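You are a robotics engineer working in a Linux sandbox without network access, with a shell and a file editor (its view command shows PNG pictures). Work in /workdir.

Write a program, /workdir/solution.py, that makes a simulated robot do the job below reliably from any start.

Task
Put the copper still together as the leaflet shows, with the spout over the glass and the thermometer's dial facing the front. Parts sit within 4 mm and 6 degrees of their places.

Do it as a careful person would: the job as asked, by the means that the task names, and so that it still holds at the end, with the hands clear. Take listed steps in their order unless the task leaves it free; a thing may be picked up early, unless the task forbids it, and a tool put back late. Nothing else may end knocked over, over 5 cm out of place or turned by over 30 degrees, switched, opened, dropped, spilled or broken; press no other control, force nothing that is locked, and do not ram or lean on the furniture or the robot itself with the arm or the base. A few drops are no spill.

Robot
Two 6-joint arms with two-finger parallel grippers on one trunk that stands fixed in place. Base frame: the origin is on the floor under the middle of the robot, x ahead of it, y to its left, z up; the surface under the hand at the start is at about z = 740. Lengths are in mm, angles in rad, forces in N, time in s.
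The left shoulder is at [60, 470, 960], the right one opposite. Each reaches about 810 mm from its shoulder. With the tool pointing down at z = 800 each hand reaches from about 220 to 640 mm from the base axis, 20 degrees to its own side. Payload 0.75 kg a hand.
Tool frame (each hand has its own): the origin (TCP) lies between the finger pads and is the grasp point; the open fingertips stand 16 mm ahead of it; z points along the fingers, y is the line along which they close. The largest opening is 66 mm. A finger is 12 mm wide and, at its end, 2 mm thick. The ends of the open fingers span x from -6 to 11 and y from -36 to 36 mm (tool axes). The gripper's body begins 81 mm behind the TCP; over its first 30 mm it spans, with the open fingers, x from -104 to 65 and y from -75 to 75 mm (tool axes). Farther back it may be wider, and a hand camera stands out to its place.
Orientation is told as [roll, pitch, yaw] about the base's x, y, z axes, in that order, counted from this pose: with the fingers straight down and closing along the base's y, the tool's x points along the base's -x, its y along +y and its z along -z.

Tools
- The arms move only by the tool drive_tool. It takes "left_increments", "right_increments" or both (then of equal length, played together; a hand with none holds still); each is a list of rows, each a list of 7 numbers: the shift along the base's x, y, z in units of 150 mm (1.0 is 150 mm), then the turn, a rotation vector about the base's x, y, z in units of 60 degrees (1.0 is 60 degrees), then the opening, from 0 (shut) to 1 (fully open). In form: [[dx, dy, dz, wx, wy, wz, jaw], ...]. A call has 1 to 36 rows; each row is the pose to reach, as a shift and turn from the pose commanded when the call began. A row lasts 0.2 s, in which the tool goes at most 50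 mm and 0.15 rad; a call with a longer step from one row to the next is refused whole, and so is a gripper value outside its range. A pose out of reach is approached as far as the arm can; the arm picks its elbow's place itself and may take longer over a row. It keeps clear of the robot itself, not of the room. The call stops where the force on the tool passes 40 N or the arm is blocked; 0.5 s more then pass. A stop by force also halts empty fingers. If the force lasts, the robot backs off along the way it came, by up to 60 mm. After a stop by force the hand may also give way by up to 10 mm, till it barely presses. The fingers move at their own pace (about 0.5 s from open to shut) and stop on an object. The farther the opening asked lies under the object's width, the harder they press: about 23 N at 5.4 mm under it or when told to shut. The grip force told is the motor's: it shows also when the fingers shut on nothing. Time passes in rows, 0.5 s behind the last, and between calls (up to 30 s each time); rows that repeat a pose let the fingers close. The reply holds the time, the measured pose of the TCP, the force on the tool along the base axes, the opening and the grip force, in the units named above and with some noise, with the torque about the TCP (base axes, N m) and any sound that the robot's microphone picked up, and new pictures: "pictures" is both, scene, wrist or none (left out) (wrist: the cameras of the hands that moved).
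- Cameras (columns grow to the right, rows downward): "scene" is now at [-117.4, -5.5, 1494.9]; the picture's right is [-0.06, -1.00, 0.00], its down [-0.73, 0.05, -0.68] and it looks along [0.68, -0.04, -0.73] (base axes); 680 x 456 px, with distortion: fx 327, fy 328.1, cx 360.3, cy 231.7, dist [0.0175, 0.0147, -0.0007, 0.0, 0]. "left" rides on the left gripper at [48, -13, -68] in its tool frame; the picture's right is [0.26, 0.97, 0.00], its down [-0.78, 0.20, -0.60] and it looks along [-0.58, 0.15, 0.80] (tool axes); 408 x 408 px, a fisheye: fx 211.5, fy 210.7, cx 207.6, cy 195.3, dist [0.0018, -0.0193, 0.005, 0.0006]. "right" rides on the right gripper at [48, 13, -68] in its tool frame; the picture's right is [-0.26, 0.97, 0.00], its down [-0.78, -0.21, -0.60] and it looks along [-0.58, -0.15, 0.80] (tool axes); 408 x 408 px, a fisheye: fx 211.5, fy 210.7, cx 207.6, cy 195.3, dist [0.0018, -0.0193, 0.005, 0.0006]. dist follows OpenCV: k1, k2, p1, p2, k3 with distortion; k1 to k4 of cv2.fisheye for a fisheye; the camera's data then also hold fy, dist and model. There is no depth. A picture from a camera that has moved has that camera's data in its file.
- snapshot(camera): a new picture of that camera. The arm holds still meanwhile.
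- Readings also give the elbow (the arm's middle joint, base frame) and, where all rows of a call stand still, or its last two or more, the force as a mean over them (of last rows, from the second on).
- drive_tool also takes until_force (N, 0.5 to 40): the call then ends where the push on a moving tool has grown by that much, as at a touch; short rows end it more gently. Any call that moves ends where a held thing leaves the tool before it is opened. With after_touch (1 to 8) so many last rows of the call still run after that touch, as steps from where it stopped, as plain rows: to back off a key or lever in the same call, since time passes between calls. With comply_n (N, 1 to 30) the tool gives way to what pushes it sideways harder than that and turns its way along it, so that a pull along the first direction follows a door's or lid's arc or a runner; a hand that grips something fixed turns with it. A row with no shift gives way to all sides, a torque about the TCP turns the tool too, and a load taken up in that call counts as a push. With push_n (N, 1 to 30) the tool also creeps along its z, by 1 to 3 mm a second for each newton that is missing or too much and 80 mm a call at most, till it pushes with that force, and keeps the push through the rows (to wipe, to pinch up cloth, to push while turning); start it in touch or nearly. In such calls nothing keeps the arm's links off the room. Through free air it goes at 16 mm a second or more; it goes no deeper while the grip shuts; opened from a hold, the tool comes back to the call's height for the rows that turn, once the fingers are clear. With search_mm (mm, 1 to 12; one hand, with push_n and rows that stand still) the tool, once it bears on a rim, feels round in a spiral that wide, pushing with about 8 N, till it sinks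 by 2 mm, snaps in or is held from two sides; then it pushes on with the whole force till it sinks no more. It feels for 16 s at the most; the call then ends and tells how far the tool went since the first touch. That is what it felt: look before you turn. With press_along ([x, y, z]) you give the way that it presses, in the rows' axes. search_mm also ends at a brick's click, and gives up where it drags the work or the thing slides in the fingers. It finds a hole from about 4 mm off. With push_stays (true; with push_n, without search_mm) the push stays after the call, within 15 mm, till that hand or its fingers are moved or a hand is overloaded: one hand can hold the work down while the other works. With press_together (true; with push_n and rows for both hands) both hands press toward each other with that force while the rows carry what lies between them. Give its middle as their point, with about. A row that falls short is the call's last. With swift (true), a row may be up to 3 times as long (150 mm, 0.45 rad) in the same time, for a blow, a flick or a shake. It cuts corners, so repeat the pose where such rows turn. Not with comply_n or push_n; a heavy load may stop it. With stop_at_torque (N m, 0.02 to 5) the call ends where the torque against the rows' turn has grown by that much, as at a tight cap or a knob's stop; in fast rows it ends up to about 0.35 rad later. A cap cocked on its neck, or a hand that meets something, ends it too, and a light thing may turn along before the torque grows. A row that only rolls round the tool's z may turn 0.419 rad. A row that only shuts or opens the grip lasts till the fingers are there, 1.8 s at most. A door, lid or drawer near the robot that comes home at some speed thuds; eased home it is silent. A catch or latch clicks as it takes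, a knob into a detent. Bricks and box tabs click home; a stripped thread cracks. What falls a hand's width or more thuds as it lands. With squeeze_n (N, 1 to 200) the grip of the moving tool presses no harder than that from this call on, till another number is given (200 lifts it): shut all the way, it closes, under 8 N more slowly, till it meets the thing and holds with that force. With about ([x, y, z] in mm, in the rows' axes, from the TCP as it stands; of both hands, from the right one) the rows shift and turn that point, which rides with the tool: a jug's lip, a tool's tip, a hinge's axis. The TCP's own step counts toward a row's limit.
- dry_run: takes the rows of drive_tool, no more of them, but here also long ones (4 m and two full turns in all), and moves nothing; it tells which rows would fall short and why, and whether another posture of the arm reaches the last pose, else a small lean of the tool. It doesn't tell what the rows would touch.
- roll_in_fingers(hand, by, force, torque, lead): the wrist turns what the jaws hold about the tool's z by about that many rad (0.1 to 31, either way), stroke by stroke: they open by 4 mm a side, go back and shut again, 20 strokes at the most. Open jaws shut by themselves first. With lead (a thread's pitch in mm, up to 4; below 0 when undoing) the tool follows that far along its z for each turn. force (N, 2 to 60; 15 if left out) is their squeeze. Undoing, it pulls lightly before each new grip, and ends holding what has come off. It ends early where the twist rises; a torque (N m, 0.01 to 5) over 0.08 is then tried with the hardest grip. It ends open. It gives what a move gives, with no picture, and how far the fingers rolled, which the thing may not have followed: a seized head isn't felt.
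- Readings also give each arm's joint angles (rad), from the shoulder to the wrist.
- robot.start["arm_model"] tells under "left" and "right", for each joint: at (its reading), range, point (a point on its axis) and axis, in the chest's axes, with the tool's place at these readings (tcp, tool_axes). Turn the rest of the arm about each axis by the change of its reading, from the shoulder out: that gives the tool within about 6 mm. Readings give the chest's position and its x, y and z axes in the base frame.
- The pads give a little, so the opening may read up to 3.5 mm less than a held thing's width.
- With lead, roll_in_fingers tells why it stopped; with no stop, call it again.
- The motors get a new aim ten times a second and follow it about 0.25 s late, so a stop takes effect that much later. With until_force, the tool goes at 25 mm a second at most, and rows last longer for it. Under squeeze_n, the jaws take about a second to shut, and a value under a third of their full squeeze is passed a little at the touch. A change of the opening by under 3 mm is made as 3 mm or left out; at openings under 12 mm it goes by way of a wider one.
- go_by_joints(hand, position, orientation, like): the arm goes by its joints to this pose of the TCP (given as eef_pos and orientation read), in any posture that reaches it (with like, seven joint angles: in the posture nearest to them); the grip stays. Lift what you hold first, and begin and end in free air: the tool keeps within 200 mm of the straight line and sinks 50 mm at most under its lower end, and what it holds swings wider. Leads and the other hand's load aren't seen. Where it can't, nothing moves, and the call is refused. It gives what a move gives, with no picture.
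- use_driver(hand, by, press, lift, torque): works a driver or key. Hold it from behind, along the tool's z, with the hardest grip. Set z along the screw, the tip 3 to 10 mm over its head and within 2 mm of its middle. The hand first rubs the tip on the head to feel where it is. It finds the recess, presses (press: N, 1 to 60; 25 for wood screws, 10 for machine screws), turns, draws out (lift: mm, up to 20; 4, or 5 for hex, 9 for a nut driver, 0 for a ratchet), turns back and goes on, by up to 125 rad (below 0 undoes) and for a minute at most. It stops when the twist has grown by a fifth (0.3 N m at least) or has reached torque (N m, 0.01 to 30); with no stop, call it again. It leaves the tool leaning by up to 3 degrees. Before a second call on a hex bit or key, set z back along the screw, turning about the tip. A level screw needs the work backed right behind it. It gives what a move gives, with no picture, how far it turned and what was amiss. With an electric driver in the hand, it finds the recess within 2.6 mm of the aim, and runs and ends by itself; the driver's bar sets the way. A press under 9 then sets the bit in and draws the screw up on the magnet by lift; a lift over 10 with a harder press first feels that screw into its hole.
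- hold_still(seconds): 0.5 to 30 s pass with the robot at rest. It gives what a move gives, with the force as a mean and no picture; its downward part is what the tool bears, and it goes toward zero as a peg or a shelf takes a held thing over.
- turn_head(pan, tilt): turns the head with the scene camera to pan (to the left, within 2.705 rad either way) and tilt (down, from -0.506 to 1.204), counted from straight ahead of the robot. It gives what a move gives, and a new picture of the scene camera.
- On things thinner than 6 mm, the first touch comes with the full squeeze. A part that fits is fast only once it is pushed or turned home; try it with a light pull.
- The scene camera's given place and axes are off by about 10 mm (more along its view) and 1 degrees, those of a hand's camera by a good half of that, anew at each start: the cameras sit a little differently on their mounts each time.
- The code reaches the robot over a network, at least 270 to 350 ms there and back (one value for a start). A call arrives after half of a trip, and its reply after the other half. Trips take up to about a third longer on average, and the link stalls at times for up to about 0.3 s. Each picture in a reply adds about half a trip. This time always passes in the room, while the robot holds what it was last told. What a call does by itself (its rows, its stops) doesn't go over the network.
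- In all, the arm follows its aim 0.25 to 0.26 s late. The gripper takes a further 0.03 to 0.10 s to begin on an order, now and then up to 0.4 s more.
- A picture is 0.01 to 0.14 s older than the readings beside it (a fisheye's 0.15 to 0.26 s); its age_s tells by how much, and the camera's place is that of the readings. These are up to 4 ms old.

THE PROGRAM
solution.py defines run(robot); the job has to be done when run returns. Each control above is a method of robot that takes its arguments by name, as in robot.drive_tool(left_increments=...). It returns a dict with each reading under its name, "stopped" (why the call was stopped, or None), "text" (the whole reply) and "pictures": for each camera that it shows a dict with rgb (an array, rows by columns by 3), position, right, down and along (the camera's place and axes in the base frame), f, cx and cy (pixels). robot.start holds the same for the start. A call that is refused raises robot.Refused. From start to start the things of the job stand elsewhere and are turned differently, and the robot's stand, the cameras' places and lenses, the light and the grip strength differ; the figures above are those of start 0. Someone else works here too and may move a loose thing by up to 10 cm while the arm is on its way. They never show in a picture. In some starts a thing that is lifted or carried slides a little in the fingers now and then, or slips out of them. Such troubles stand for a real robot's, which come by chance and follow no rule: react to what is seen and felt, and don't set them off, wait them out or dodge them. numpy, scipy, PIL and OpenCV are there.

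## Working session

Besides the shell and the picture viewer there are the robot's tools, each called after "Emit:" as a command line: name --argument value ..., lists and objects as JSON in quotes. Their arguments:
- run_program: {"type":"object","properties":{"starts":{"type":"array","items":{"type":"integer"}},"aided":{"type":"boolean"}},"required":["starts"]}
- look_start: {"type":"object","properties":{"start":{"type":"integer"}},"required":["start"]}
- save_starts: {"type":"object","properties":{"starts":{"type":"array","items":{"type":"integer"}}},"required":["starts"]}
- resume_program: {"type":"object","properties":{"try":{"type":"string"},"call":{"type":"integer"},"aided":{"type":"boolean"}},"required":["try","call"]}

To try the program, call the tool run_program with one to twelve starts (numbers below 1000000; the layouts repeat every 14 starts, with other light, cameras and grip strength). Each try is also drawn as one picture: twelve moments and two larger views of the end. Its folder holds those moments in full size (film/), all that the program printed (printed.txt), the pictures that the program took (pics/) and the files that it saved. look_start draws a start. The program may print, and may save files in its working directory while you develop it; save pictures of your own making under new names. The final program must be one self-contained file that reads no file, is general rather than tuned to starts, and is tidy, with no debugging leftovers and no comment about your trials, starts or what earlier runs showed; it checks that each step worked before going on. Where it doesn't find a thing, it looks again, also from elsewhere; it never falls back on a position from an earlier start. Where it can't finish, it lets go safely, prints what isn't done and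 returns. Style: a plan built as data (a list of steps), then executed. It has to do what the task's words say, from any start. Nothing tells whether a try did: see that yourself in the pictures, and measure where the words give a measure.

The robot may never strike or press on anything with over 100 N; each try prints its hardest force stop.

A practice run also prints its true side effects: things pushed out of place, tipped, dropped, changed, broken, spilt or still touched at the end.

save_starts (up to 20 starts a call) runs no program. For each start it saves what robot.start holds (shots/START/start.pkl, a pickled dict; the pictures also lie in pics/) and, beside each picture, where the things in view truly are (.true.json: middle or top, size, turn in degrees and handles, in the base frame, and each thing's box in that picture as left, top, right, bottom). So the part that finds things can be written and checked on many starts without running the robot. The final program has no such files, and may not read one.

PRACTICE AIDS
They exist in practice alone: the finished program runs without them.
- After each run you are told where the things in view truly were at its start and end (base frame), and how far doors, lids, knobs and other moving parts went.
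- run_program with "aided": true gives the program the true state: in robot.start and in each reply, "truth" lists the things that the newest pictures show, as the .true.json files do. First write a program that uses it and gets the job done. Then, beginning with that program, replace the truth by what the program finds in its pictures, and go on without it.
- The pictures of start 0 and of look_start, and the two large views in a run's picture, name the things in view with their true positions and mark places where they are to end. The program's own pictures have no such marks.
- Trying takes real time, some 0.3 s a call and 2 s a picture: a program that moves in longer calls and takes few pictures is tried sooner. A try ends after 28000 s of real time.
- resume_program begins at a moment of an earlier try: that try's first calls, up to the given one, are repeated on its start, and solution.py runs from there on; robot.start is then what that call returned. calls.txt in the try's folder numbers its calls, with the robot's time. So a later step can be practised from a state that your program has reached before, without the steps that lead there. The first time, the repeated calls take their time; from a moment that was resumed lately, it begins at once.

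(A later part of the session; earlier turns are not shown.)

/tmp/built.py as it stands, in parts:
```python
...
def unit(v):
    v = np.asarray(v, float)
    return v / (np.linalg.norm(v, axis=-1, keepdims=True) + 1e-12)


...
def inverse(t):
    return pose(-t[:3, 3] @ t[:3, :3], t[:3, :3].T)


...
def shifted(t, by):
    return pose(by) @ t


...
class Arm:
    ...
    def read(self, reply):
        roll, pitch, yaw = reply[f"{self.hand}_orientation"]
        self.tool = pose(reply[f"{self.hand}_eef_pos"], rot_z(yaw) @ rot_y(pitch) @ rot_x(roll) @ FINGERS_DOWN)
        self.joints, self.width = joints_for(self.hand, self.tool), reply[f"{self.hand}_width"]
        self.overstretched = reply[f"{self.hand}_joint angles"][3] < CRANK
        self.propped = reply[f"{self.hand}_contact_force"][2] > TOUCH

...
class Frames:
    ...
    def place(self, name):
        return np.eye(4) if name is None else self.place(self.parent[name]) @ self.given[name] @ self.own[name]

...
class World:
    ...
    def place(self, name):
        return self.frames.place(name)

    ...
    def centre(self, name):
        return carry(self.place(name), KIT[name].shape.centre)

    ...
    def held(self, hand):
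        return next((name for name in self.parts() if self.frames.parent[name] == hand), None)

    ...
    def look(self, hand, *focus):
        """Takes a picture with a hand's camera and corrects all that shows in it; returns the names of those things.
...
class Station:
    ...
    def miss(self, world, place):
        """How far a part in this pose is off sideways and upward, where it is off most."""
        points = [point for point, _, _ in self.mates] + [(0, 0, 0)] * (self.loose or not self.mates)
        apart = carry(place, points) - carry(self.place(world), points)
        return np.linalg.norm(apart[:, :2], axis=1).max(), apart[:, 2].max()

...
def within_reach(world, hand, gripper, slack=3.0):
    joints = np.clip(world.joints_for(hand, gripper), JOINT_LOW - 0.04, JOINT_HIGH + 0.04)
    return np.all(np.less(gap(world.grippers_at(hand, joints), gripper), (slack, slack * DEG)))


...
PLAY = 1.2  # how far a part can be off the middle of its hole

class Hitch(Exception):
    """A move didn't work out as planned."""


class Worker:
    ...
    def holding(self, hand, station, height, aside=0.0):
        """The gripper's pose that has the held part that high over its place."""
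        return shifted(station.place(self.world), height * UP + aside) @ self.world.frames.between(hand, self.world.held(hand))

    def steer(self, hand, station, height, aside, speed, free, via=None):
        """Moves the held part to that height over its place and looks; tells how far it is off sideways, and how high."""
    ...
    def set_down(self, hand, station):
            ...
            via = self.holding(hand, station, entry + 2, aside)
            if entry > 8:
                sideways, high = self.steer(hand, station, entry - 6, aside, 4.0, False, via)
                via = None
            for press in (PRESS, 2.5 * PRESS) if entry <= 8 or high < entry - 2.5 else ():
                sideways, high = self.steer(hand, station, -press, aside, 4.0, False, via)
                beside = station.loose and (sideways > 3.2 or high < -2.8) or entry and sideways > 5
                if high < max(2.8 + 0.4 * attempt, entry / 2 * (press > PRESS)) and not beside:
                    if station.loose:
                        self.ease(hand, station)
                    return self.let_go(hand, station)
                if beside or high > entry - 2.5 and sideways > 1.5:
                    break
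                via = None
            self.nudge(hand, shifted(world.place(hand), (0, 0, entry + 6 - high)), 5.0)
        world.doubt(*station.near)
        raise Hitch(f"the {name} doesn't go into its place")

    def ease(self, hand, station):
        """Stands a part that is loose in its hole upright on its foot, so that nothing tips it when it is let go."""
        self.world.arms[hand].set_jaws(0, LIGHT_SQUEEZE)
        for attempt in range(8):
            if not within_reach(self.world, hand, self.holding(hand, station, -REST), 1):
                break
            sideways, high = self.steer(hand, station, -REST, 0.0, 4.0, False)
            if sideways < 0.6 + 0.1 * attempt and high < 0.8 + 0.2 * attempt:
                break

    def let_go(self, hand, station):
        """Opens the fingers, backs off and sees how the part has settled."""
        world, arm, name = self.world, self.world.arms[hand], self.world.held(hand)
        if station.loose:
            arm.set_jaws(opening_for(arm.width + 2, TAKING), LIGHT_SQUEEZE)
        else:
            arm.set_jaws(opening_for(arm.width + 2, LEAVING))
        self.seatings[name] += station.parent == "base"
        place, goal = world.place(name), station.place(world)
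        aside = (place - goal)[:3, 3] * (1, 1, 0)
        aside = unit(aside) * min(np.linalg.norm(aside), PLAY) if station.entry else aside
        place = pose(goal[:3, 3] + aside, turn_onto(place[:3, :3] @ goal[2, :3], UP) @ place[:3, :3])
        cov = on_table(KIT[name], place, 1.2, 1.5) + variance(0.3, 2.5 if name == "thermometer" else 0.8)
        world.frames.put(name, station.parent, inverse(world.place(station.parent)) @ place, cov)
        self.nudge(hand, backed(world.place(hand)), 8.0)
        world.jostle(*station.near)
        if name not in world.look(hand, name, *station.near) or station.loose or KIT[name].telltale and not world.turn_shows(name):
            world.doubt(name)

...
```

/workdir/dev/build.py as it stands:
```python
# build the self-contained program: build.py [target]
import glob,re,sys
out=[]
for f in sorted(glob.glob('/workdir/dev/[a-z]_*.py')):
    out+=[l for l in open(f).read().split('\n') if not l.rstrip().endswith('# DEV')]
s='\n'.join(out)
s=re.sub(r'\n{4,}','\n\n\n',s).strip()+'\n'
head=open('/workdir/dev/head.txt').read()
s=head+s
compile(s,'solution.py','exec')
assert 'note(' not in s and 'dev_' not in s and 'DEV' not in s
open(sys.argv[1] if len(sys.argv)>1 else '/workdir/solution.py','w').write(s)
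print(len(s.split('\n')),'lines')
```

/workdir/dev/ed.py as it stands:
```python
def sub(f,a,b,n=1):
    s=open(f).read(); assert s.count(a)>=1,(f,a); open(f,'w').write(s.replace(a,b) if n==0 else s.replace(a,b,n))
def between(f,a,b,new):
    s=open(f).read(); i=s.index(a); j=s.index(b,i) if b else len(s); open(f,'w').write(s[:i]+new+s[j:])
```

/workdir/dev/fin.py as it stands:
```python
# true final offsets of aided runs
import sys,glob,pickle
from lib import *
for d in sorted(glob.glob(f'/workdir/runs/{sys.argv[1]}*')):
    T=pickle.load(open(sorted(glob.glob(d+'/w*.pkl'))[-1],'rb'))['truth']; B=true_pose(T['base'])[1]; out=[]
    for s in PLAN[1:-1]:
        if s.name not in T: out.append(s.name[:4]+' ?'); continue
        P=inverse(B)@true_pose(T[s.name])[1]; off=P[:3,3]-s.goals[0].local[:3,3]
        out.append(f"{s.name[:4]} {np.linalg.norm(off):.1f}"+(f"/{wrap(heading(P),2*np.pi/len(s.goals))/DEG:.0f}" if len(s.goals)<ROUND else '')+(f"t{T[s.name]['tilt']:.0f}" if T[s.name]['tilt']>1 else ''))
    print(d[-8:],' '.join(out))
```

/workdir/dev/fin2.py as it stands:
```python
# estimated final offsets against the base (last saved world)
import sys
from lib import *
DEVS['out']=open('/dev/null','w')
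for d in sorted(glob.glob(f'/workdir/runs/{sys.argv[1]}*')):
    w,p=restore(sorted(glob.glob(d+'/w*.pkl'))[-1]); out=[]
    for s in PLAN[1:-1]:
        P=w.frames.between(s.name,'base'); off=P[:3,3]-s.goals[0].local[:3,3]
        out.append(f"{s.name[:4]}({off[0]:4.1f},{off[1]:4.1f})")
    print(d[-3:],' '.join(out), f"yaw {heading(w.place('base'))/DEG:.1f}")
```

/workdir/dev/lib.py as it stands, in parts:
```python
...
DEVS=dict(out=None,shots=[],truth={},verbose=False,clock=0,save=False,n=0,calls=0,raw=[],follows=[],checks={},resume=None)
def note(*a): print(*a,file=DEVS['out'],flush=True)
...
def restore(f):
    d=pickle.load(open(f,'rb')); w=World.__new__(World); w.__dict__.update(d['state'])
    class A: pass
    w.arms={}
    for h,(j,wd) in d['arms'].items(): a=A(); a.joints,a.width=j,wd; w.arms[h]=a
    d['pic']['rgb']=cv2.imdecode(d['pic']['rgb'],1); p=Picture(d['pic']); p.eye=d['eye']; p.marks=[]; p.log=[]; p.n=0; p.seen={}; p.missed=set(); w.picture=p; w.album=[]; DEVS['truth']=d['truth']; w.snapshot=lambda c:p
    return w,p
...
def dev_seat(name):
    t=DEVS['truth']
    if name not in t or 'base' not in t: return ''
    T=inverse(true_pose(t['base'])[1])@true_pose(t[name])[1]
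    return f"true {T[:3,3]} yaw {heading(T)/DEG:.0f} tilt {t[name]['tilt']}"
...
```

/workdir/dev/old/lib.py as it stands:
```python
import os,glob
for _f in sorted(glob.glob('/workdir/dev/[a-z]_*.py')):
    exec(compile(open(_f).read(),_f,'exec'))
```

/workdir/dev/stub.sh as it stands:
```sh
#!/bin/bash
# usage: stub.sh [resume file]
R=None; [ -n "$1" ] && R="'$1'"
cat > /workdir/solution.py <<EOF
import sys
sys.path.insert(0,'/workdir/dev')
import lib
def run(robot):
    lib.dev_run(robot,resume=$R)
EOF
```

```bash
cd /workdir/dev; cat > t81.py <<'E'
from lib import *
import re,sys
DEVS['out']=open('/dev/null','w')
name=sys.argv[1]; step=[s for s in PLAN[1:-1] if s.name==name][0]; g=step.goals[0]
for d in sorted(glob.glob('/workdir/runs/032_*')+glob.glob('/workdir/runs/031_*')):
    L=open(d+'/out.txt').read().split('\n'); last=None; on=False; marks=[]
    for l in L:
        if l.startswith('   #'): last=int(l.split()[0][1:])
        if f'plan {name}' in l: on=True; marks=[]
        if on and 'opened' in l: marks.append(last)
        if on and 'released' in l: marks.append(last); on=False
    fs=sorted(glob.glob(d+'/w*.pkl')); out=[]
    if '152' in d: continue
    for n in [marks[0]-1,*marks,marks[-1]+12,int(fs[-1][-7:-4])]:
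        w,p=restore(f'{d}/w{n:03d}.pkl')
        if p.fisheye: w.look(p.eye.split()[0],name)
        B=inverse(w.place('base')); a=(B@w.place(name))[:3,3]-g.local[:3,3]; m=(B@g.place(w))[:3,3]-g.local[:3,3]
        out.append(f'({a[0]:4.1f},{a[1]:4.1f},{a[2]:4.1f})')
    print(d[-3:],' '.join(out),f'mate({m[0]:4.1f},{m[1]:4.1f})')
E
(python t81.py pot > /tmp/a.txt &  python t81.py head > /tmp/b.txt; wait); echo "pot: hover, pressed, released, +12, end"; cat /tmp/a.txt; echo head; cat /tmp/b.txt
```

```text
pot: hover, pressed, released, +12, end
150 ( 1.8,-1.1,15.8) ( 0.1,-1.4, 0.4) ( 0.3,-0.7, 0.3) ( 0.2,-1.3, 0.4) (-0.6, 0.1, 0.6) mate( 0.7, 0.3)
151 ( 1.2, 1.0,17.6) ( 1.3, 2.3, 0.0) ( 0.3, 1.3, 0.3) ( 0.7, 0.7, 0.5) (-0.3, 0.1,-0.1) mate(-0.4, 1.1)
153 (-2.3, 0.0,12.2) (-0.4,-0.3, 0.6) (-0.7,-0.3, 0.3) (-0.3, 0.1, 0.5) (-0.4,-0.4, 0.3) mate(-0.9,-0.3)
154 ( 0.7,-0.4,14.8) (-0.3, 0.5, 0.3) (-0.3, 0.6, 0.2) (-0.6, 0.7, 0.2) (-1.1, 1.0, 0.1) mate( 0.5, 0.5)
155 (-1.4, 1.8,14.0) ( 1.5, 3.1, 0.4) ( 0.8, 2.2, 0.5) ( 0.8, 3.4, 0.5) ( 0.3, 3.1, 0.3) mate( 0.3, 1.0)
156 (-0.9, 1.7, 8.9) ( 1.1, 0.5, 0.5) ( 0.4, 0.5, 0.3) ( 0.2, 0.3, 0.4) ( 0.3, 0.1,-0.1) mate(-1.0,-0.0)
157 ( 2.1, 0.9,10.8) (-0.6, 1.9, 0.6) ( 0.1, 1.5, 0.3) (-0.3, 1.6, 0.4) ( 0.2, 1.6, 0.3) mate( 0.1, 0.8)
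158 ( 2.7,-1.5,14.4) ( 0.4, 1.3, 0.3) ( 0.7, 1.0, 0.3) ( 0.2, 1.5, 0.3) ( 0.5, 1.4,-0.0) mate( 0.5, 0.0)
159 ( 2.5, 2.3,12.0) (-0.4, 1.1, 0.4) (-0.5, 1.2, 0.3) (-0.4, 1.0, 0.2) (-0.4, 0.9, 0.1) mate( 0.6, 1.0)
160 ( 1.2, 1.7,10.6) ( 3.1,-0.2, 0.3) ( 2.4,-0.1, 0.2) ( 1.8, 0.7, 0.1) ( 0.8, 1.9, 0.1) mate( 0.8, 0.3)
161 ( 0.9,-0.3,10.2) (-0.5, 2.9, 0.1) (-0.5, 2.7, 0.2) (-0.6, 2.7, 0.3) (-0.7, 2.6, 0.0) mate(-1.2, 1.4)
162 (-2.3,-0.5,10.7) (-0.7,-0.2, 0.2) (-0.9, 0.2, 0.2) (-0.7, 0.3,-0.1) (-1.5, 0.7,-0.1) mate(-0.8,-0.4)
163 ( 2.1, 0.1,14.5) (-2.2, 0.3, 0.7) (-1.8, 0.4, 0.3) (-1.9, 0.4, 0.1) (-1.6,-0.4,-0.1) mate(-0.3,-0.1)
164 (-2.1,-0.5,13.4) (-0.3,-1.5, 0.6) (-0.1,-1.4, 0.4) ( 0.0,-1.8, 0.4) (-0.1,-1.8, 0.4) mate(-0.8,-1.0)
165 (-2.1,-1.0,12.3) ( 2.1, 1.6, 1.1) ( 1.4, 1.7, 0.2) ( 1.4, 1.9, 0.4) ( 1.4, 1.5, 0.3) mate( 0.5, 0.9)
166 (-3.6, 0.8,15.0) (-0.8, 0.2, 0.5) (-1.2, 0.0, 0.2) (-1.8,-0.2, 0.2) (-1.9,-0.3, 0.4) mate(-1.0, 1.2)
167 (-2.8, 0.4,13.9) (-2.2,-0.7, 0.7) (-2.1,-0.4, 0.2) (-1.9,-0.9, 0.5) (-2.3,-2.3, 0.2) mate(-1.0,-0.5)
168 ( 1.3, 1.1,13.9) ( 0.1, 0.9, 1.1) (-0.1, 0.9, 0.3) (-0.1, 0.7, 0.3) (-0.2, 0.7,-0.2) mate( 0.1, 0.5)
169 ( 0.5, 2.0,11.7) ( 1.9,-0.4, 0.6) ( 2.0, 0.0, 0.2) ( 1.9, 0.6, 0.2) ( 1.7, 0.2,-0.1) mate( 0.9, 0.3)
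170 ( 0.5, 0.1,17.3) ( 2.6,-2.2, 0.5) ( 1.3,-0.9, 0.3) ( 1.3,-1.1, 0.4) ( 1.6,-1.2, 0.0) mate(-0.5,-0.5)
head
150 ( 0.1,-0.2, 5.0) ( 0.4,-1.4, 1.0) ( 0.4,-0.9, 0.3) ( 0.3,-0.7, 0.3) ( 0.2, 0.2, 1.2) mate(-0.5, 0.3)
151 (-0.6, 0.8, 5.5) ( 1.7, 1.4, 0.5) ( 1.1, 1.0, 0.5) ( 0.6, 0.8, 0.4) ( 0.1, 0.4, 0.4) mate(-0.7, 1.2)
153 (-1.8,-0.1, 3.5) (-0.1, 0.7, 1.0) (-0.9,-0.0, 0.4) (-0.8,-0.0, 0.4) (-0.6,-0.0, 0.5) mate(-0.5, 0.4)
154 (-0.3, 1.9, 4.1) (-1.7, 1.1, 1.1) (-1.7, 0.8, 0.4) (-1.6, 0.9, 0.4) (-0.9,-0.6, 0.6) mate(-1.2,-0.5)
155 (-0.4, 3.2, 4.1) ( 0.3, 3.2, 1.2) (-0.1, 3.1, 0.5) (-0.1, 3.3, 0.5) (-0.8, 3.2, 1.1) mate( 0.1, 2.8)
156 ( 0.7,-0.8, 4.3) ( 0.2,-0.8, 1.0) ( 0.5,-0.8, 0.4) ( 0.7,-0.4, 0.4) ( 0.2,-0.6, 0.6) mate(-0.1,-0.0)
157 (-0.0, 1.7, 2.7) (-1.1, 2.1, 0.9) (-0.6, 1.6, 0.4) (-0.4, 1.2, 0.3) (-0.3, 1.2, 0.5) mate(-0.0, 1.3)
158 ( 0.9, 1.0, 5.9) (-0.0, 1.7, 1.2) ( 0.1, 1.7, 0.3) (-0.0, 1.6, 0.1) ( 0.6, 2.0, 0.1) mate( 0.3, 1.4)
159 (-0.9, 0.1, 8.3) (-0.7, 0.5, 0.8) (-0.6, 0.7, 0.3) (-0.1, 0.7, 0.3) ( 0.3, 0.4, 0.5) mate(-0.4, 0.4)
160 ( 2.3, 1.2, 2.6) ( 2.0, 1.9, 2.1) ( 1.5, 1.5, 0.3) ( 1.4, 1.5, 0.2) ( 0.9, 1.9, 0.9) mate( 0.6, 2.3)
161 (-0.1, 1.8, 5.3) (-0.3, 3.9, 0.8) (-0.4, 3.3, 0.4) (-0.8, 2.9, 0.2) (-0.4, 2.5, 0.5) mate(-1.0, 2.3)
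162 (-1.8, 0.8, 6.2) (-2.4, 0.1, 1.4) (-2.5, 0.1, 0.3) (-2.7, 0.2, 0.3) (-1.7, 0.4, 0.8) mate(-2.0, 0.8)
163 (-1.8,-0.6, 3.0) (-3.1, 0.2, 1.4) (-3.2, 0.4, 0.4) (-3.1, 0.0, 0.3) (-2.2,-0.8, 0.1) mate(-2.0,-1.0)
164 (-0.8,-0.7, 8.2) (-0.3,-1.5, 2.3) (-0.3,-1.5, 0.7) (-0.0,-1.5, 0.7) (-0.3,-2.2, 0.9) mate(-0.2,-1.4)
165 ( 1.3, 2.9, 1.6) ( 2.6, 2.7, 1.7) ( 2.3, 2.2, 0.4) ( 2.2, 2.1, 0.3) ( 0.8, 2.3, 0.6) mate( 1.5, 2.1)
166 (-2.0, 0.8, 9.0) (-0.7, 0.4, 0.4) (-0.6, 0.2, 0.3) (-0.7, 0.2, 0.3) (-1.7, 1.0, 0.3) mate(-2.1, 0.3)
167 (-1.5,-1.9, 3.6) (-2.0,-1.7, 0.9) (-2.2,-1.8, 0.4) (-2.3,-2.2, 0.5) (-2.2,-2.7, 1.0) mate(-2.1,-1.2)
168 ( 0.5, 0.7, 4.3) (-0.8, 0.0, 1.5) (-1.0, 0.2, 0.4) (-0.9,-0.1, 0.4) (-0.7,-1.0, 0.5) mate(-0.3,-0.8)
169 ( 0.7, 0.2, 1.9) ( 1.1,-0.5, 1.2) ( 1.1, 0.0, 0.3) ( 1.3, 0.1, 0.3) ( 0.8,-0.7, 0.7) mate( 1.2,-0.6)
170 ( 0.5,-1.5, 4.3) ( 2.1,-1.3, 0.5) ( 2.2,-1.1, 0.4) ( 2.5,-0.8, 0.4) ( 1.1,-1.4, 0.7) mate( 1.3,-1.4)
```

```bash
cd /workdir/dev; grep -n "def unit" -A4 a_geo.py; cat > e1.py <<'E'
from ed import *
sub('j_act.py','''                    if station.loose:
                        self.ease(hand, station)
                    return self.let_go(hand, station)
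''','''                    if station.loose:
                        self.ease(hand, station)
                    elif station.mates:
                        self.centre(hand, station)
                    return self.let_go(hand, station)
''')
sub('j_act.py','''    def ease(self, hand, station):''','''    def centre(self, hand, station):
        """Shifts a part within its play toward its place on the base, so that the offsets of the parts don't add up."""
        world, name = self.world, self.world.held(hand)
        for attempt in range(3):
            aside = within_play(world.place(station.parent) @ station.local, station.place(world))
            off = station.miss(world, shifted(world.place(name), -aside))[0]
            note(f"    centre {off:.2f}", aside, dev_seat(name))  # DEV
            if off < 1.3 + 0.2 * attempt or not within_reach(world, hand, self.holding(hand, station, 0.0, aside), 1):
                break
            self.steer(hand, station, 0.0, aside, 4.0, False)

    def ease(self, hand, station):''')
sub('j_act.py','''        aside = (place - goal)[:3, 3] * (1, 1, 0)
        aside = unit(aside) * min(np.linalg.norm(aside), PLAY) if station.entry else aside
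''','''        aside = within_play(place, goal, PLAY if station.entry else np.inf)
''')
sub('j_act.py','''class Hitch(Exception):''','''def within_play(place, middle, play=PLAY):
    """The level shift from the middle of a hole toward a pose, as far as the play allows."""
    aside = (place - middle)[:3, 3] * (1, 1, 0)
    return unit(aside) * min(np.linalg.norm(aside), play)


class Hitch(Exception):''')
E
PYTHONPATH=. python e1.py; python build.py /tmp/built.py; ./stub.sh
for s in $(seq 160 170); do echo "== $s: $(grep -c 'plan twist' ../runs/032_start$s/out.txt) twists; last $(grep 'check thermometer' ../runs/032_start$s/out.txt | tail -1| cut -c20-60)"; grep -E "SOUND|STOP" ../runs/032_start$s/out.txt | cut -c1-100; done
```

```text
21:def unit(v):
22-    v = np.asarray(v, float)
23-    return v / (np.linalg.norm(v, axis=-1, keepdims=True) + 1e-12)
24-
25-
2520 lines
== 160: 3 twists; last  0.6 -0.6 mm tilt 1.1 turn 0.7 
== 161: 0 twists; last  0.4 -0.6 mm tilt 0.6 turn 0.0 
== 162: 0 twists; last  0.4 -0.5 mm tilt 0.8 turn 1.0 
== 163: 3 twists; last  1.4 -0.1 mm tilt 2.7 turn 0.7 
== 164: 2 twists; last  1.2 -0.6 mm tilt 2.5 turn -0.4 
== 165: 0 twists; last  0.4 -0.3 mm tilt 0.9 turn 0.7 
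== 166: 2 twists; last  0.3 -0.4 mm tilt 0.7 turn -1.0 
STOP left stopped in row 8 (left hand): the held thing left the tool; the commanded pose is now the 
== 167: 3 twists; last  1.2 0.2 mm tilt 2.3 turn 1.6 
== 168: 3 twists; last  0.1 -0.2 mm tilt 0.4 turn -0.1 
== 169: 2 twists; last  1.3 -0.3 mm tilt 2.5 turn 0.5 
== 170: 1 twists; last  0.0 -0.7 mm tilt 0.1 turn 0.8 
STOP left stopped in row 26 (left hand): the held thing left the tool; the commanded pose is now the
SOUND 98 ['heard: thud']
```

Emit:
run_program --starts '[171,172,173,174,175,176,177,178,179,180]' --aided true

```text
start 171: the program ran to its end; ended at 1020 s after 394 calls; force stops 0; side effects: none; picture: runs/033_start171/film.png
truly, at the start (base frame, mm): still base middle [481.0, 88.0, 779.0], turned 161.0 degrees; spirit burner middle [552.0, 271.0, 758.0], turned -162.0 degrees; iron trivet middle [581.0, 391.0, 769.0], turned 95.0 degrees; copper pot middle [316.0, 359.0, 784.0], turned -61.0 degrees; onion head middle [757.0, 501.0, 779.0], turned 84.0 degrees; tasting glass middle [500.0, -302.0, 764.0], turned -58.0 degrees; cooling bucket middle [457.0, -133.0, 792.0], turned 96.0 degrees; swan neck pipe middle [613.0, -203.0, 799.0], turned -93.0 degrees; dial thermometer middle [597.0, -479.0, 753.0], turned 87.0 degrees
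truly, at the end (base frame, mm): still base middle [482.0, 89.0, 779.0], turned 161.0 degrees; spirit burner middle [562.0, 61.0, 774.0], turned 69.0 degrees; iron trivet middle [561.0, 57.0, 777.0], turned 161.0 degrees; copper pot middle [561.0, 61.0, 842.0], turned 161.0 degrees; onion head middle [560.0, 61.0, 913.0], turned 40.0 degrees; tasting glass middle [358.0, 133.0, 780.0], turned -177.0 degrees; cooling bucket middle [410.0, 115.0, 864.0], turned 160.0 degrees; swan neck pipe middle [494.0, 85.0, 951.0], turned 160.0 degrees; dial thermometer middle [532.0, 72.0, 1011.0], turned 160.0 degrees

start 172: the program ran to its end; ended at 1310 s after 570 calls; force stops 0; side effects: none; picture: runs/033_start172/film.png
truly, at the start (base frame, mm): still base middle [446.0, -23.0, 779.0], turned 174.0 degrees; spirit burner middle [780.0, 299.0, 758.0], turned -91.0 degrees; iron trivet middle [656.0, 232.0, 769.0], turned -97.0 degrees; copper pot middle [482.0, 225.0, 784.0], turned -13.0 degrees; onion head middle [517.0, 395.0, 779.0], turned -128.0 degrees; tasting glass middle [539.0, -379.0, 764.0], turned -66.0 degrees; cooling bucket middle [516.0, -263.0, 792.0], turned 109.0 degrees; swan neck pipe middle [657.0, -292.0, 799.0], turned -92.0 degrees; dial thermometer middle [610.0, -480.0, 746.0], turned -95.0 degrees; pipe holder middle [656.0, -320.0, 770.0], turned -92.0 degrees
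truly, at the end (base frame, mm): still base middle [446.0, -23.0, 779.0], turned 174.0 degrees; spirit burner middle [530.0, -31.0, 774.0], turned -166.0 degrees; iron trivet middle [532.0, -28.0, 777.0], turned -66.0 degrees; copper pot middle [530.0, -31.0, 842.0], turned 174.0 degrees; onion head middle [529.0, -31.0, 913.0], turned -113.0 degrees; tasting glass middle [316.0, -9.0, 780.0], turned 39.0 degrees; cooling bucket middle [369.0, -15.0, 864.0], turned 173.0 degrees; swan neck pipe middle [459.0, -24.0, 951.0], turned 174.0 degrees; dial thermometer middle [498.0, -28.0, 1011.0], turned 177.0 degrees
While trying to put the pot in its place: the pot isn't where it was

start 173: the program ran to its end; ended at 792 s after 340 calls; force stops 0; side effects: none; picture: runs/033_start173/film.png
truly, at the start (base frame, mm): still base middle [338.0, 20.0, 779.0], turned 90.0 degrees; spirit burner middle [432.0, 481.0, 758.0], turned -16.0 degrees; iron trivet middle [646.0, 229.0, 769.0], turned -7.0 degrees; copper pot middle [457.0, 272.0, 784.0], turned -2.0 degrees; onion head middle [630.0, 454.0, 779.0], turned 133.0 degrees; tasting glass middle [457.0, -381.0, 764.0], turned 151.0 degrees; cooling bucket middle [348.0, -241.0, 792.0], turned 67.0 degrees; swan neck pipe middle [629.0, -219.0, 799.0], turned -72.0 degrees; dial thermometer middle [667.0, -335.0, 778.0], turned -72.0 degrees; pipe holder middle [638.0, -245.0, 770.0], turned -72.0 degrees
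truly, at the end (base frame, mm): still base middle [338.0, 20.0, 779.0], turned 90.0 degrees; spirit burner middle [339.0, -64.0, 774.0], turned 33.0 degrees; iron trivet middle [339.0, -62.0, 777.0], turned -30.0 degrees; copper pot middle [337.0, -65.0, 842.0], turned -90.0 degrees; onion head middle [337.0, -64.0, 913.0], turned 111.0 degrees; tasting glass middle [339.0, 150.0, 780.0], turned 54.0 degrees; cooling bucket middle [338.0, 96.0, 864.0], turned 89.0 degrees; swan neck pipe middle [338.0, 5.0, 951.0], turned 90.0 degrees; dial thermometer middle [338.0, -34.0, 1011.0], turned 89.0 degrees

start 174: the program ran to its end; ended at 811 s after 334 calls; force stops 0; side effects: none; picture: runs/033_start174/film.png
truly, at the start (base frame, mm): still base middle [436.0, 13.0, 779.0], turned 10.0 degrees; spirit burner middle [558.0, 316.0, 758.0], turned 149.0 degrees; iron trivet middle [679.0, 275.0, 769.0], turned 157.0 degrees; copper pot middle [414.0, 222.0, 784.0], turned 88.0 degrees; onion head middle [626.0, 456.0, 779.0], turned 145.0 degrees; tasting glass middle [416.0, -419.0, 764.0], turned -170.0 degrees; cooling bucket middle [408.0, -232.0, 792.0], turned 101.0 degrees; swan neck pipe middle [622.0, -255.0, 799.0], turned -86.0 degrees; dial thermometer middle [792.0, -389.0, 753.0], turned 178.0 degrees
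truly, at the end (base frame, mm): still base middle [436.0, 13.0, 779.0], turned 10.0 degrees; iron trivet middle [351.0, -2.0, 777.0], turned 130.0 degrees; copper pot middle [353.0, 2.0, 842.0], turned -171.0 degrees; onion head middle [354.0, 2.0, 913.0], turned 146.0 degrees; tasting glass middle [566.0, 34.0, 780.0], turned 89.0 degrees; cooling bucket middle [512.0, 27.0, 864.0], turned 9.0 degrees; swan neck pipe middle [423.0, 12.0, 951.0], turned 9.0 degrees; dial thermometer middle [384.0, 7.0, 1011.0], turned 10.0 degrees

start 175: the program ran to its end; ended at 743 s after 304 calls; force stops 0; side effects: none; picture: runs/033_start175/film.png
truly, at the start (base frame, mm): still base middle [423.0, -60.0, 779.0], turned -160.0 degrees; spirit burner middle [532.0, 132.0, 758.0], turned 132.0 degrees; iron trivet middle [651.0, 236.0, 769.0], turned -66.0 degrees; copper pot middle [407.0, 306.0, 784.0], turned 17.0 degrees; onion head middle [737.0, 382.0, 779.0], turned -173.0 degrees; tasting glass middle [471.0, -509.0, 764.0], turned -43.0 degrees; cooling bucket middle [493.0, -321.0, 792.0], turned 8.0 degrees; swan neck pipe middle [670.0, -310.0, 799.0], turned -108.0 degrees; dial thermometer middle [633.0, -477.0, 746.0], turned -32.0 degrees
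truly, at the end (base frame, mm): still base middle [422.0, -60.0, 779.0], turned -160.0 degrees; spirit burner middle [503.0, -30.0, 774.0], turned 47.0 degrees; iron trivet middle [505.0, -28.0, 777.0], turned -40.0 degrees; copper pot middle [503.0, -30.0, 842.0], turned -159.0 degrees; onion head middle [502.0, -29.0, 913.0], turned 131.0 degrees; tasting glass middle [300.0, -105.0, 780.0], turned -12.0 degrees; cooling bucket middle [352.0, -85.0, 864.0], turned -160.0 degrees; swan neck pipe middle [438.0, -54.0, 951.0], turned -160.0 degrees; dial thermometer middle [475.0, -40.0, 1011.0], turned -158.0 degrees

start 176: the program ran to its end; ended at 663 s after 277 calls; force stops 0; side effects: none; picture: runs/033_start176/film.png
truly, at the start (base frame, mm): still base middle [377.0, 28.0, 779.0], turned -2.0 degrees; spirit burner middle [432.0, 461.0, 758.0], turned -178.0 degrees; iron trivet middle [679.0, 289.0, 769.0], turned 89.0 degrees; copper pot middle [440.0, 310.0, 784.0], turned -10.0 degrees; onion head middle [649.0, 513.0, 779.0], turned -146.0 degrees; tasting glass middle [544.0, -252.0, 764.0], turned -9.0 degrees; cooling bucket middle [484.0, -152.0, 792.0], turned -5.0 degrees; swan neck pipe middle [650.0, -186.0, 799.0], turned -91.0 degrees; dial thermometer middle [642.0, -344.0, 766.0], turned -40.0 degrees; pipe holder middle [650.0, -213.0, 770.0], turned -91.0 degrees
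truly, at the end (base frame, mm): still base middle [377.0, 28.0, 779.0], turned -2.0 degrees; iron trivet middle [292.0, 33.0, 777.0], turned -1.0 degrees; copper pot middle [292.0, 31.0, 842.0], turned 178.0 degrees; onion head middle [292.0, 31.0, 913.0], turned -107.0 degrees; tasting glass middle [509.0, 25.0, 780.0], turned -87.0 degrees; cooling bucket middle [453.0, 26.0, 864.0], turned -2.0 degrees; swan neck pipe middle [362.0, 28.0, 951.0], turned -1.0 degrees; dial thermometer middle [322.0, 29.0, 1011.0], turned -1.0 degrees

start 177: the program ran to its end; ended at 934 s after 384 calls; force stops 0; side effects: none; picture: runs/033_start177/film.png
truly, at the start (base frame, mm): still base middle [451.0, -3.0, 779.0], turned -151.0 degrees; spirit burner middle [714.0, 337.0, 758.0], turned -85.0 degrees; iron trivet middle [607.0, 230.0, 769.0], turned 2.0 degrees; copper pot middle [388.0, 275.0, 784.0], turned 6.0 degrees; onion head middle [405.0, 522.0, 779.0], turned -28.0 degrees; tasting glass middle [517.0, -371.0, 764.0], turned -89.0 degrees; cooling bucket middle [323.0, -254.0, 792.0], turned 135.0 degrees; swan neck pipe middle [626.0, -294.0, 799.0], turned -107.0 degrees; dial thermometer middle [642.0, -468.0, 746.0], turned -52.0 degrees
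truly, at the end (base frame, mm): still base middle [451.0, -3.0, 779.0], turned -151.0 degrees; iron trivet middle [526.0, 41.0, 777.0], turned -31.0 degrees; copper pot middle [525.0, 38.0, 842.0], turned -151.0 degrees; onion head middle [525.0, 38.0, 913.0], turned 19.0 degrees; tasting glass middle [337.0, -66.0, 780.0], turned -100.0 degrees; cooling bucket middle [384.0, -39.0, 864.0], turned -150.0 degrees; swan neck pipe middle [462.0, 5.0, 951.0], turned -151.0 degrees; dial thermometer middle [497.0, 24.0, 1011.0], turned -152.0 degrees

start 178: the program ran to its end; ended at 737 s after 305 calls; force stops 0; side effects: none; picture: runs/033_start178/film.png
truly, at the start (base frame, mm): still base middle [470.0, -5.0, 779.0], turned 0.0 degrees; spirit burner middle [349.0, 368.0, 758.0], turned 48.0 degrees; iron trivet middle [647.0, 315.0, 769.0], turned 52.0 degrees; copper pot middle [410.0, 225.0, 784.0], turned 147.0 degrees; onion head middle [618.0, 483.0, 779.0], turned 138.0 degrees; tasting glass middle [515.0, -407.0, 764.0], turned -67.0 degrees; cooling bucket middle [399.0, -286.0, 792.0], turned -12.0 degrees; swan neck pipe middle [594.0, -256.0, 799.0], turned -86.0 degrees; dial thermometer middle [650.0, -432.0, 746.0], turned -5.0 degrees; pipe holder middle [596.0, -283.0, 770.0], turned -86.0 degrees
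truly, at the end (base frame, mm): still base middle [470.0, -5.0, 779.0], turned 0.0 degrees; iron trivet middle [385.0, -2.0, 777.0], turned 0.0 degrees; copper pot middle [386.0, -5.0, 842.0], turned -2.0 degrees; onion head middle [386.0, -6.0, 913.0], turned 57.0 degrees; tasting glass middle [602.0, -6.0, 780.0], turned -156.0 degrees; cooling bucket middle [547.0, -6.0, 864.0], turned 0.0 degrees; swan neck pipe middle [457.0, -7.0, 951.0], turned 0.0 degrees; dial thermometer middle [417.0, -7.0, 1011.0], turned 0.0 degrees

start 179: the program ran to its end; ended at 725 s after 310 calls; force stops 1, the hardest at 40 N; side effects: none; picture: runs/033_start179/film.png
truly, at the start (base frame, mm): still base middle [351.0, -121.0, 779.0], turned -76.0 degrees; spirit burner middle [514.0, 487.0, 758.0], turned -113.0 degrees; iron trivet middle [626.0, 106.0, 769.0], turned 35.0 degrees; copper pot middle [356.0, 269.0, 784.0], turned 166.0 degrees; onion head middle [510.0, 298.0, 779.0], turned -175.0 degrees; tasting glass middle [376.0, -435.0, 764.0], turned -107.0 degrees; cooling bucket middle [628.0, -50.0, 792.0], turned -10.0 degrees; swan neck pipe middle [611.0, -232.0, 799.0], turned -108.0 degrees; dial thermometer middle [524.0, -476.0, 753.0], turned -107.0 degrees; pipe holder middle [602.0, -258.0, 770.0], turned -108.0 degrees
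truly, at the end (base frame, mm): still base middle [351.0, -121.0, 779.0], turned -76.0 degrees; iron trivet middle [333.0, -37.0, 777.0], turned -76.0 degrees; copper pot middle [330.0, -39.0, 842.0], turned 104.0 degrees; onion head middle [330.0, -39.0, 913.0], turned 119.0 degrees; tasting glass middle [383.0, -249.0, 780.0], turned 146.0 degrees; cooling bucket middle [368.0, -195.0, 864.0], turned -76.0 degrees; swan neck pipe middle [346.0, -107.0, 951.0], turned -76.0 degrees; dial thermometer middle [337.0, -68.0, 1011.0], turned -76.0 degrees
While trying to put the bucket in its place: the right arm was stopped

start 180: the program ran to its end; ended at 1160 s after 465 calls; force stops 0; side effects: none; picture: runs/033_start180/film.png
truly, at the start (base frame, mm): still base middle [395.0, -114.0, 779.0], turned -59.0 degrees; spirit burner middle [449.0, 331.0, 758.0], turned 42.0 degrees; iron trivet middle [589.0, 178.0, 769.0], turned 26.0 degrees; copper pot middle [383.0, 198.0, 784.0], turned -14.0 degrees; onion head middle [613.0, 396.0, 779.0], turned 125.0 degrees; tasting glass middle [443.0, -387.0, 764.0], turned -40.0 degrees; cooling bucket middle [736.0, -341.0, 792.0], turned -62.0 degrees; swan neck pipe middle [593.0, -219.0, 799.0], turned -91.0 degrees; dial thermometer middle [660.0, -306.0, 746.0], turned -45.0 degrees
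truly, at the end (base frame, mm): still base middle [395.0, -114.0, 779.0], turned -58.0 degrees; iron trivet middle [348.0, -41.0, 777.0], turned 62.0 degrees; copper pot middle [350.0, -42.0, 842.0], turned 122.0 degrees; onion head middle [350.0, -41.0, 913.0], turned 78.0 degrees; tasting glass middle [463.0, -225.0, 780.0], turned 61.0 degrees; cooling bucket middle [435.0, -177.0, 864.0], turned -59.0 degrees; swan neck pipe middle [388.0, -101.0, 951.0], turned -58.0 degrees; dial thermometer middle [367.0, -67.0, 1011.0], turned -60.0 degrees
```

```bash
cd /workdir/dev; python fin.py 033; python fin2.py 033 | grep -E "^17[24]"; for s in $(seq 171 180); do echo "$s: $(grep -c 'plan twist' ../runs/033_start$s/out.txt) twists; centre $(grep '    centre' ../runs/033_start$s/out.txt | awk '{print $2}' | tr '\n' ' ')"; done; grep -n -B12 -A6 "^STOP" ../runs/033_start179/out.txt | sed -E 's/(hold|glas|triv|burn|pot|pipe|head|HOLD!|GLAS!|TRIV!|POT!) [0-9.]+\/[0-9.]+~?(v-?[0-9]+)? //g' | cut -c1-210
```

```text
start171 burn 0.5 triv 1.1/0 pot 1.5/0 head 2.4 glas 1.3 buck 1.2/-1 pipe 2.4/-1 ther 2.2/-1
start172 burn 1.1 triv 3.0/0 pot 1.1/0 head 1.8 glas 0.7 buck 1.9/-1 pipe 2.0/0 ther 2.8/3
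start173 burn 1.4 triv 0.8/0 pot 1.1/0 head 1.5 glas 1.7 buck 0.5/-1 pipe 0.0/0 ther 1.0/-1t3
start174 burn 1.9 triv 2.5/0 pot 3.9/-1 head 4.2 glas 1.9 buck 1.9/-1 pipe 2.4/-1 ther 4.2/0t3
start175 burn 1.5 triv 1.0/0 pot 1.5/1 head 2.0 glas 1.4 buck 1.4/0 pipe 2.1/0 ther 1.8/2
start176 burn 2.2 triv 1.5/1 pot 0.5/0 head 0.5 glas 1.8 buck 0.8/0 pipe 0.5/1 ther 0.9/1
start177 burn 1.4 triv 1.2/0 pot 0.6/0 head 0.6 glas 1.1 buck 1.4/1 pipe 2.2/0 ther 2.1/-1
start178 burn 0.2 triv 0.6/0 pot 1.1/-2 head 1.5 glas 1.2 buck 1.7/0 pipe 2.8/0 ther 2.8/0
start179 burn 0.8 triv 1.1/0 pot 0.8/0 head 0.8 glas 0.7 buck 1.4/0 pipe 1.5/0 ther 0.8/0
start180 burn 1.4 triv 1.4/0 pot 0.5/0 head 1.0 glas 1.6 buck 1.3/-1 pipe 1.0/0 ther 1.2/-2
172 burn( 0.1, 0.7) triv( 0.7,-0.4) pot( 0.3, 0.2) head( 0.9, 0.2) glas(-0.1,-1.0) buck( 0.4, 0.1) pipe( 2.1, 0.3) ther( 2.6, 1.3) yaw 175.4
174 burn(-0.0, 0.3) triv( 1.1, 0.7) pot( 1.5, 1.8) head( 1.1, 2.0) glas( 0.2,-0.7) buck( 0.6, 0.5) pipe( 1.1, 1.3) ther( 2.2, 1.6) yaw 9.9
171: 1 twists; centre 1.07 0.57 0.95 1.36 0.96 
172: 9 twists; centre 0.29 1.17 1.01 
173: 2 twists; centre 1.92 1.64 1.24 1.75 1.14 1.59 1.19 
174: 1 twists; centre 3.12 3.09 3.08 1.78 2.12 1.99 2.82 0.49 
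175: 0 twists; centre 2.10 2.11 1.92 1.93 2.16 1.32 2.21 1.48 
176: 0 twists; centre 1.29 0.44 1.62 0.35 
177: 3 twists; centre 2.27 1.41 1.40 1.10 2.15 1.22 
178: 1 twists; centre 1.13 1.26 1.74 1.41 
179: 0 twists; centre 1.00 0.99 0.40 
180: 5 twists; centre 1.24 1.63 0.52 2.13 1.18 
161-STEP c188 t475 put the bucket in its place unsure: []
162-  check bucket 269.2 -72.6 mm tilt 0.1 turn 68.8 true [-93.1 223.8   0.5] yaw 69 tilt 0
163-  plan bucket: right cost 1.3 of 1.3 (direct 1.3) width 21.2 swivel 0 tilt 40
164-   #77 c191 r righ 0.92/1.2 buck 0.85/1.1v7 bucket [-1.8 -4.2  0.1] yaw -0.4 tilt 0.0/0
165-    approach 28: off 51.7 mm 0.2 deg [ -1.6   1.7 -51.7]
166-   #78 c193 r righ 0.93/1.2 buck 0.78/1.1v5 bucket [-1.8 -4.3  0.2] yaw -0.4 tilt 0.0/0
167-    approach 0: off 29.5 mm 0.2 deg [ -0.9   0.6 -29.5]
168-   #79 c195 r righ 0.92/1.1 buck 0.70/1.0v3 bucket [-1.8 -4.3  0.2] yaw -0.4 tilt 0.1/0
169-    approach 0: off 1.3 mm 0.2 deg [-0.7  1.1  0.1]
170-    closed: width 21.8 of 21.2, grip off [-1.1  0.   1.1 -0.1 -0.3 -0.1]
171-   #80 c198 r buck 0.66/1.4~v-0 bucket [-2.1  0.3  0.9] yaw 11.7 tilt 0.7/1
172-  to base [55.1  0.  72.6] 0
173:STOP right stopped in row 7 (right hand): the force on the tool passed its limit at 40 N (the readings are from after the stop); the commanded pose is now the measured one []
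174-HITCH the right arm was stopped
175-STEP c200 t501 put the burner in its place unsure: ['base']
176-      jump bucket 0.60 6.1 -> 0.72 [ 2.3  7.1  1.1  4.8 -1.6 -0. ]
177-   #81 c201 r buck 0.72/0.8~v0 bucket [-1.6 -0.1  0.5] yaw 12.9 tilt 2.2/3
178-  to None [ 322.5 -450.1  740. ] 30
179-   #82 c205 r buck 0.64/0.4~v0 base 0.63/0.7 bucket [-5.7 -0.7  0.8] yaw 12.9 tilt 1.1/1
```

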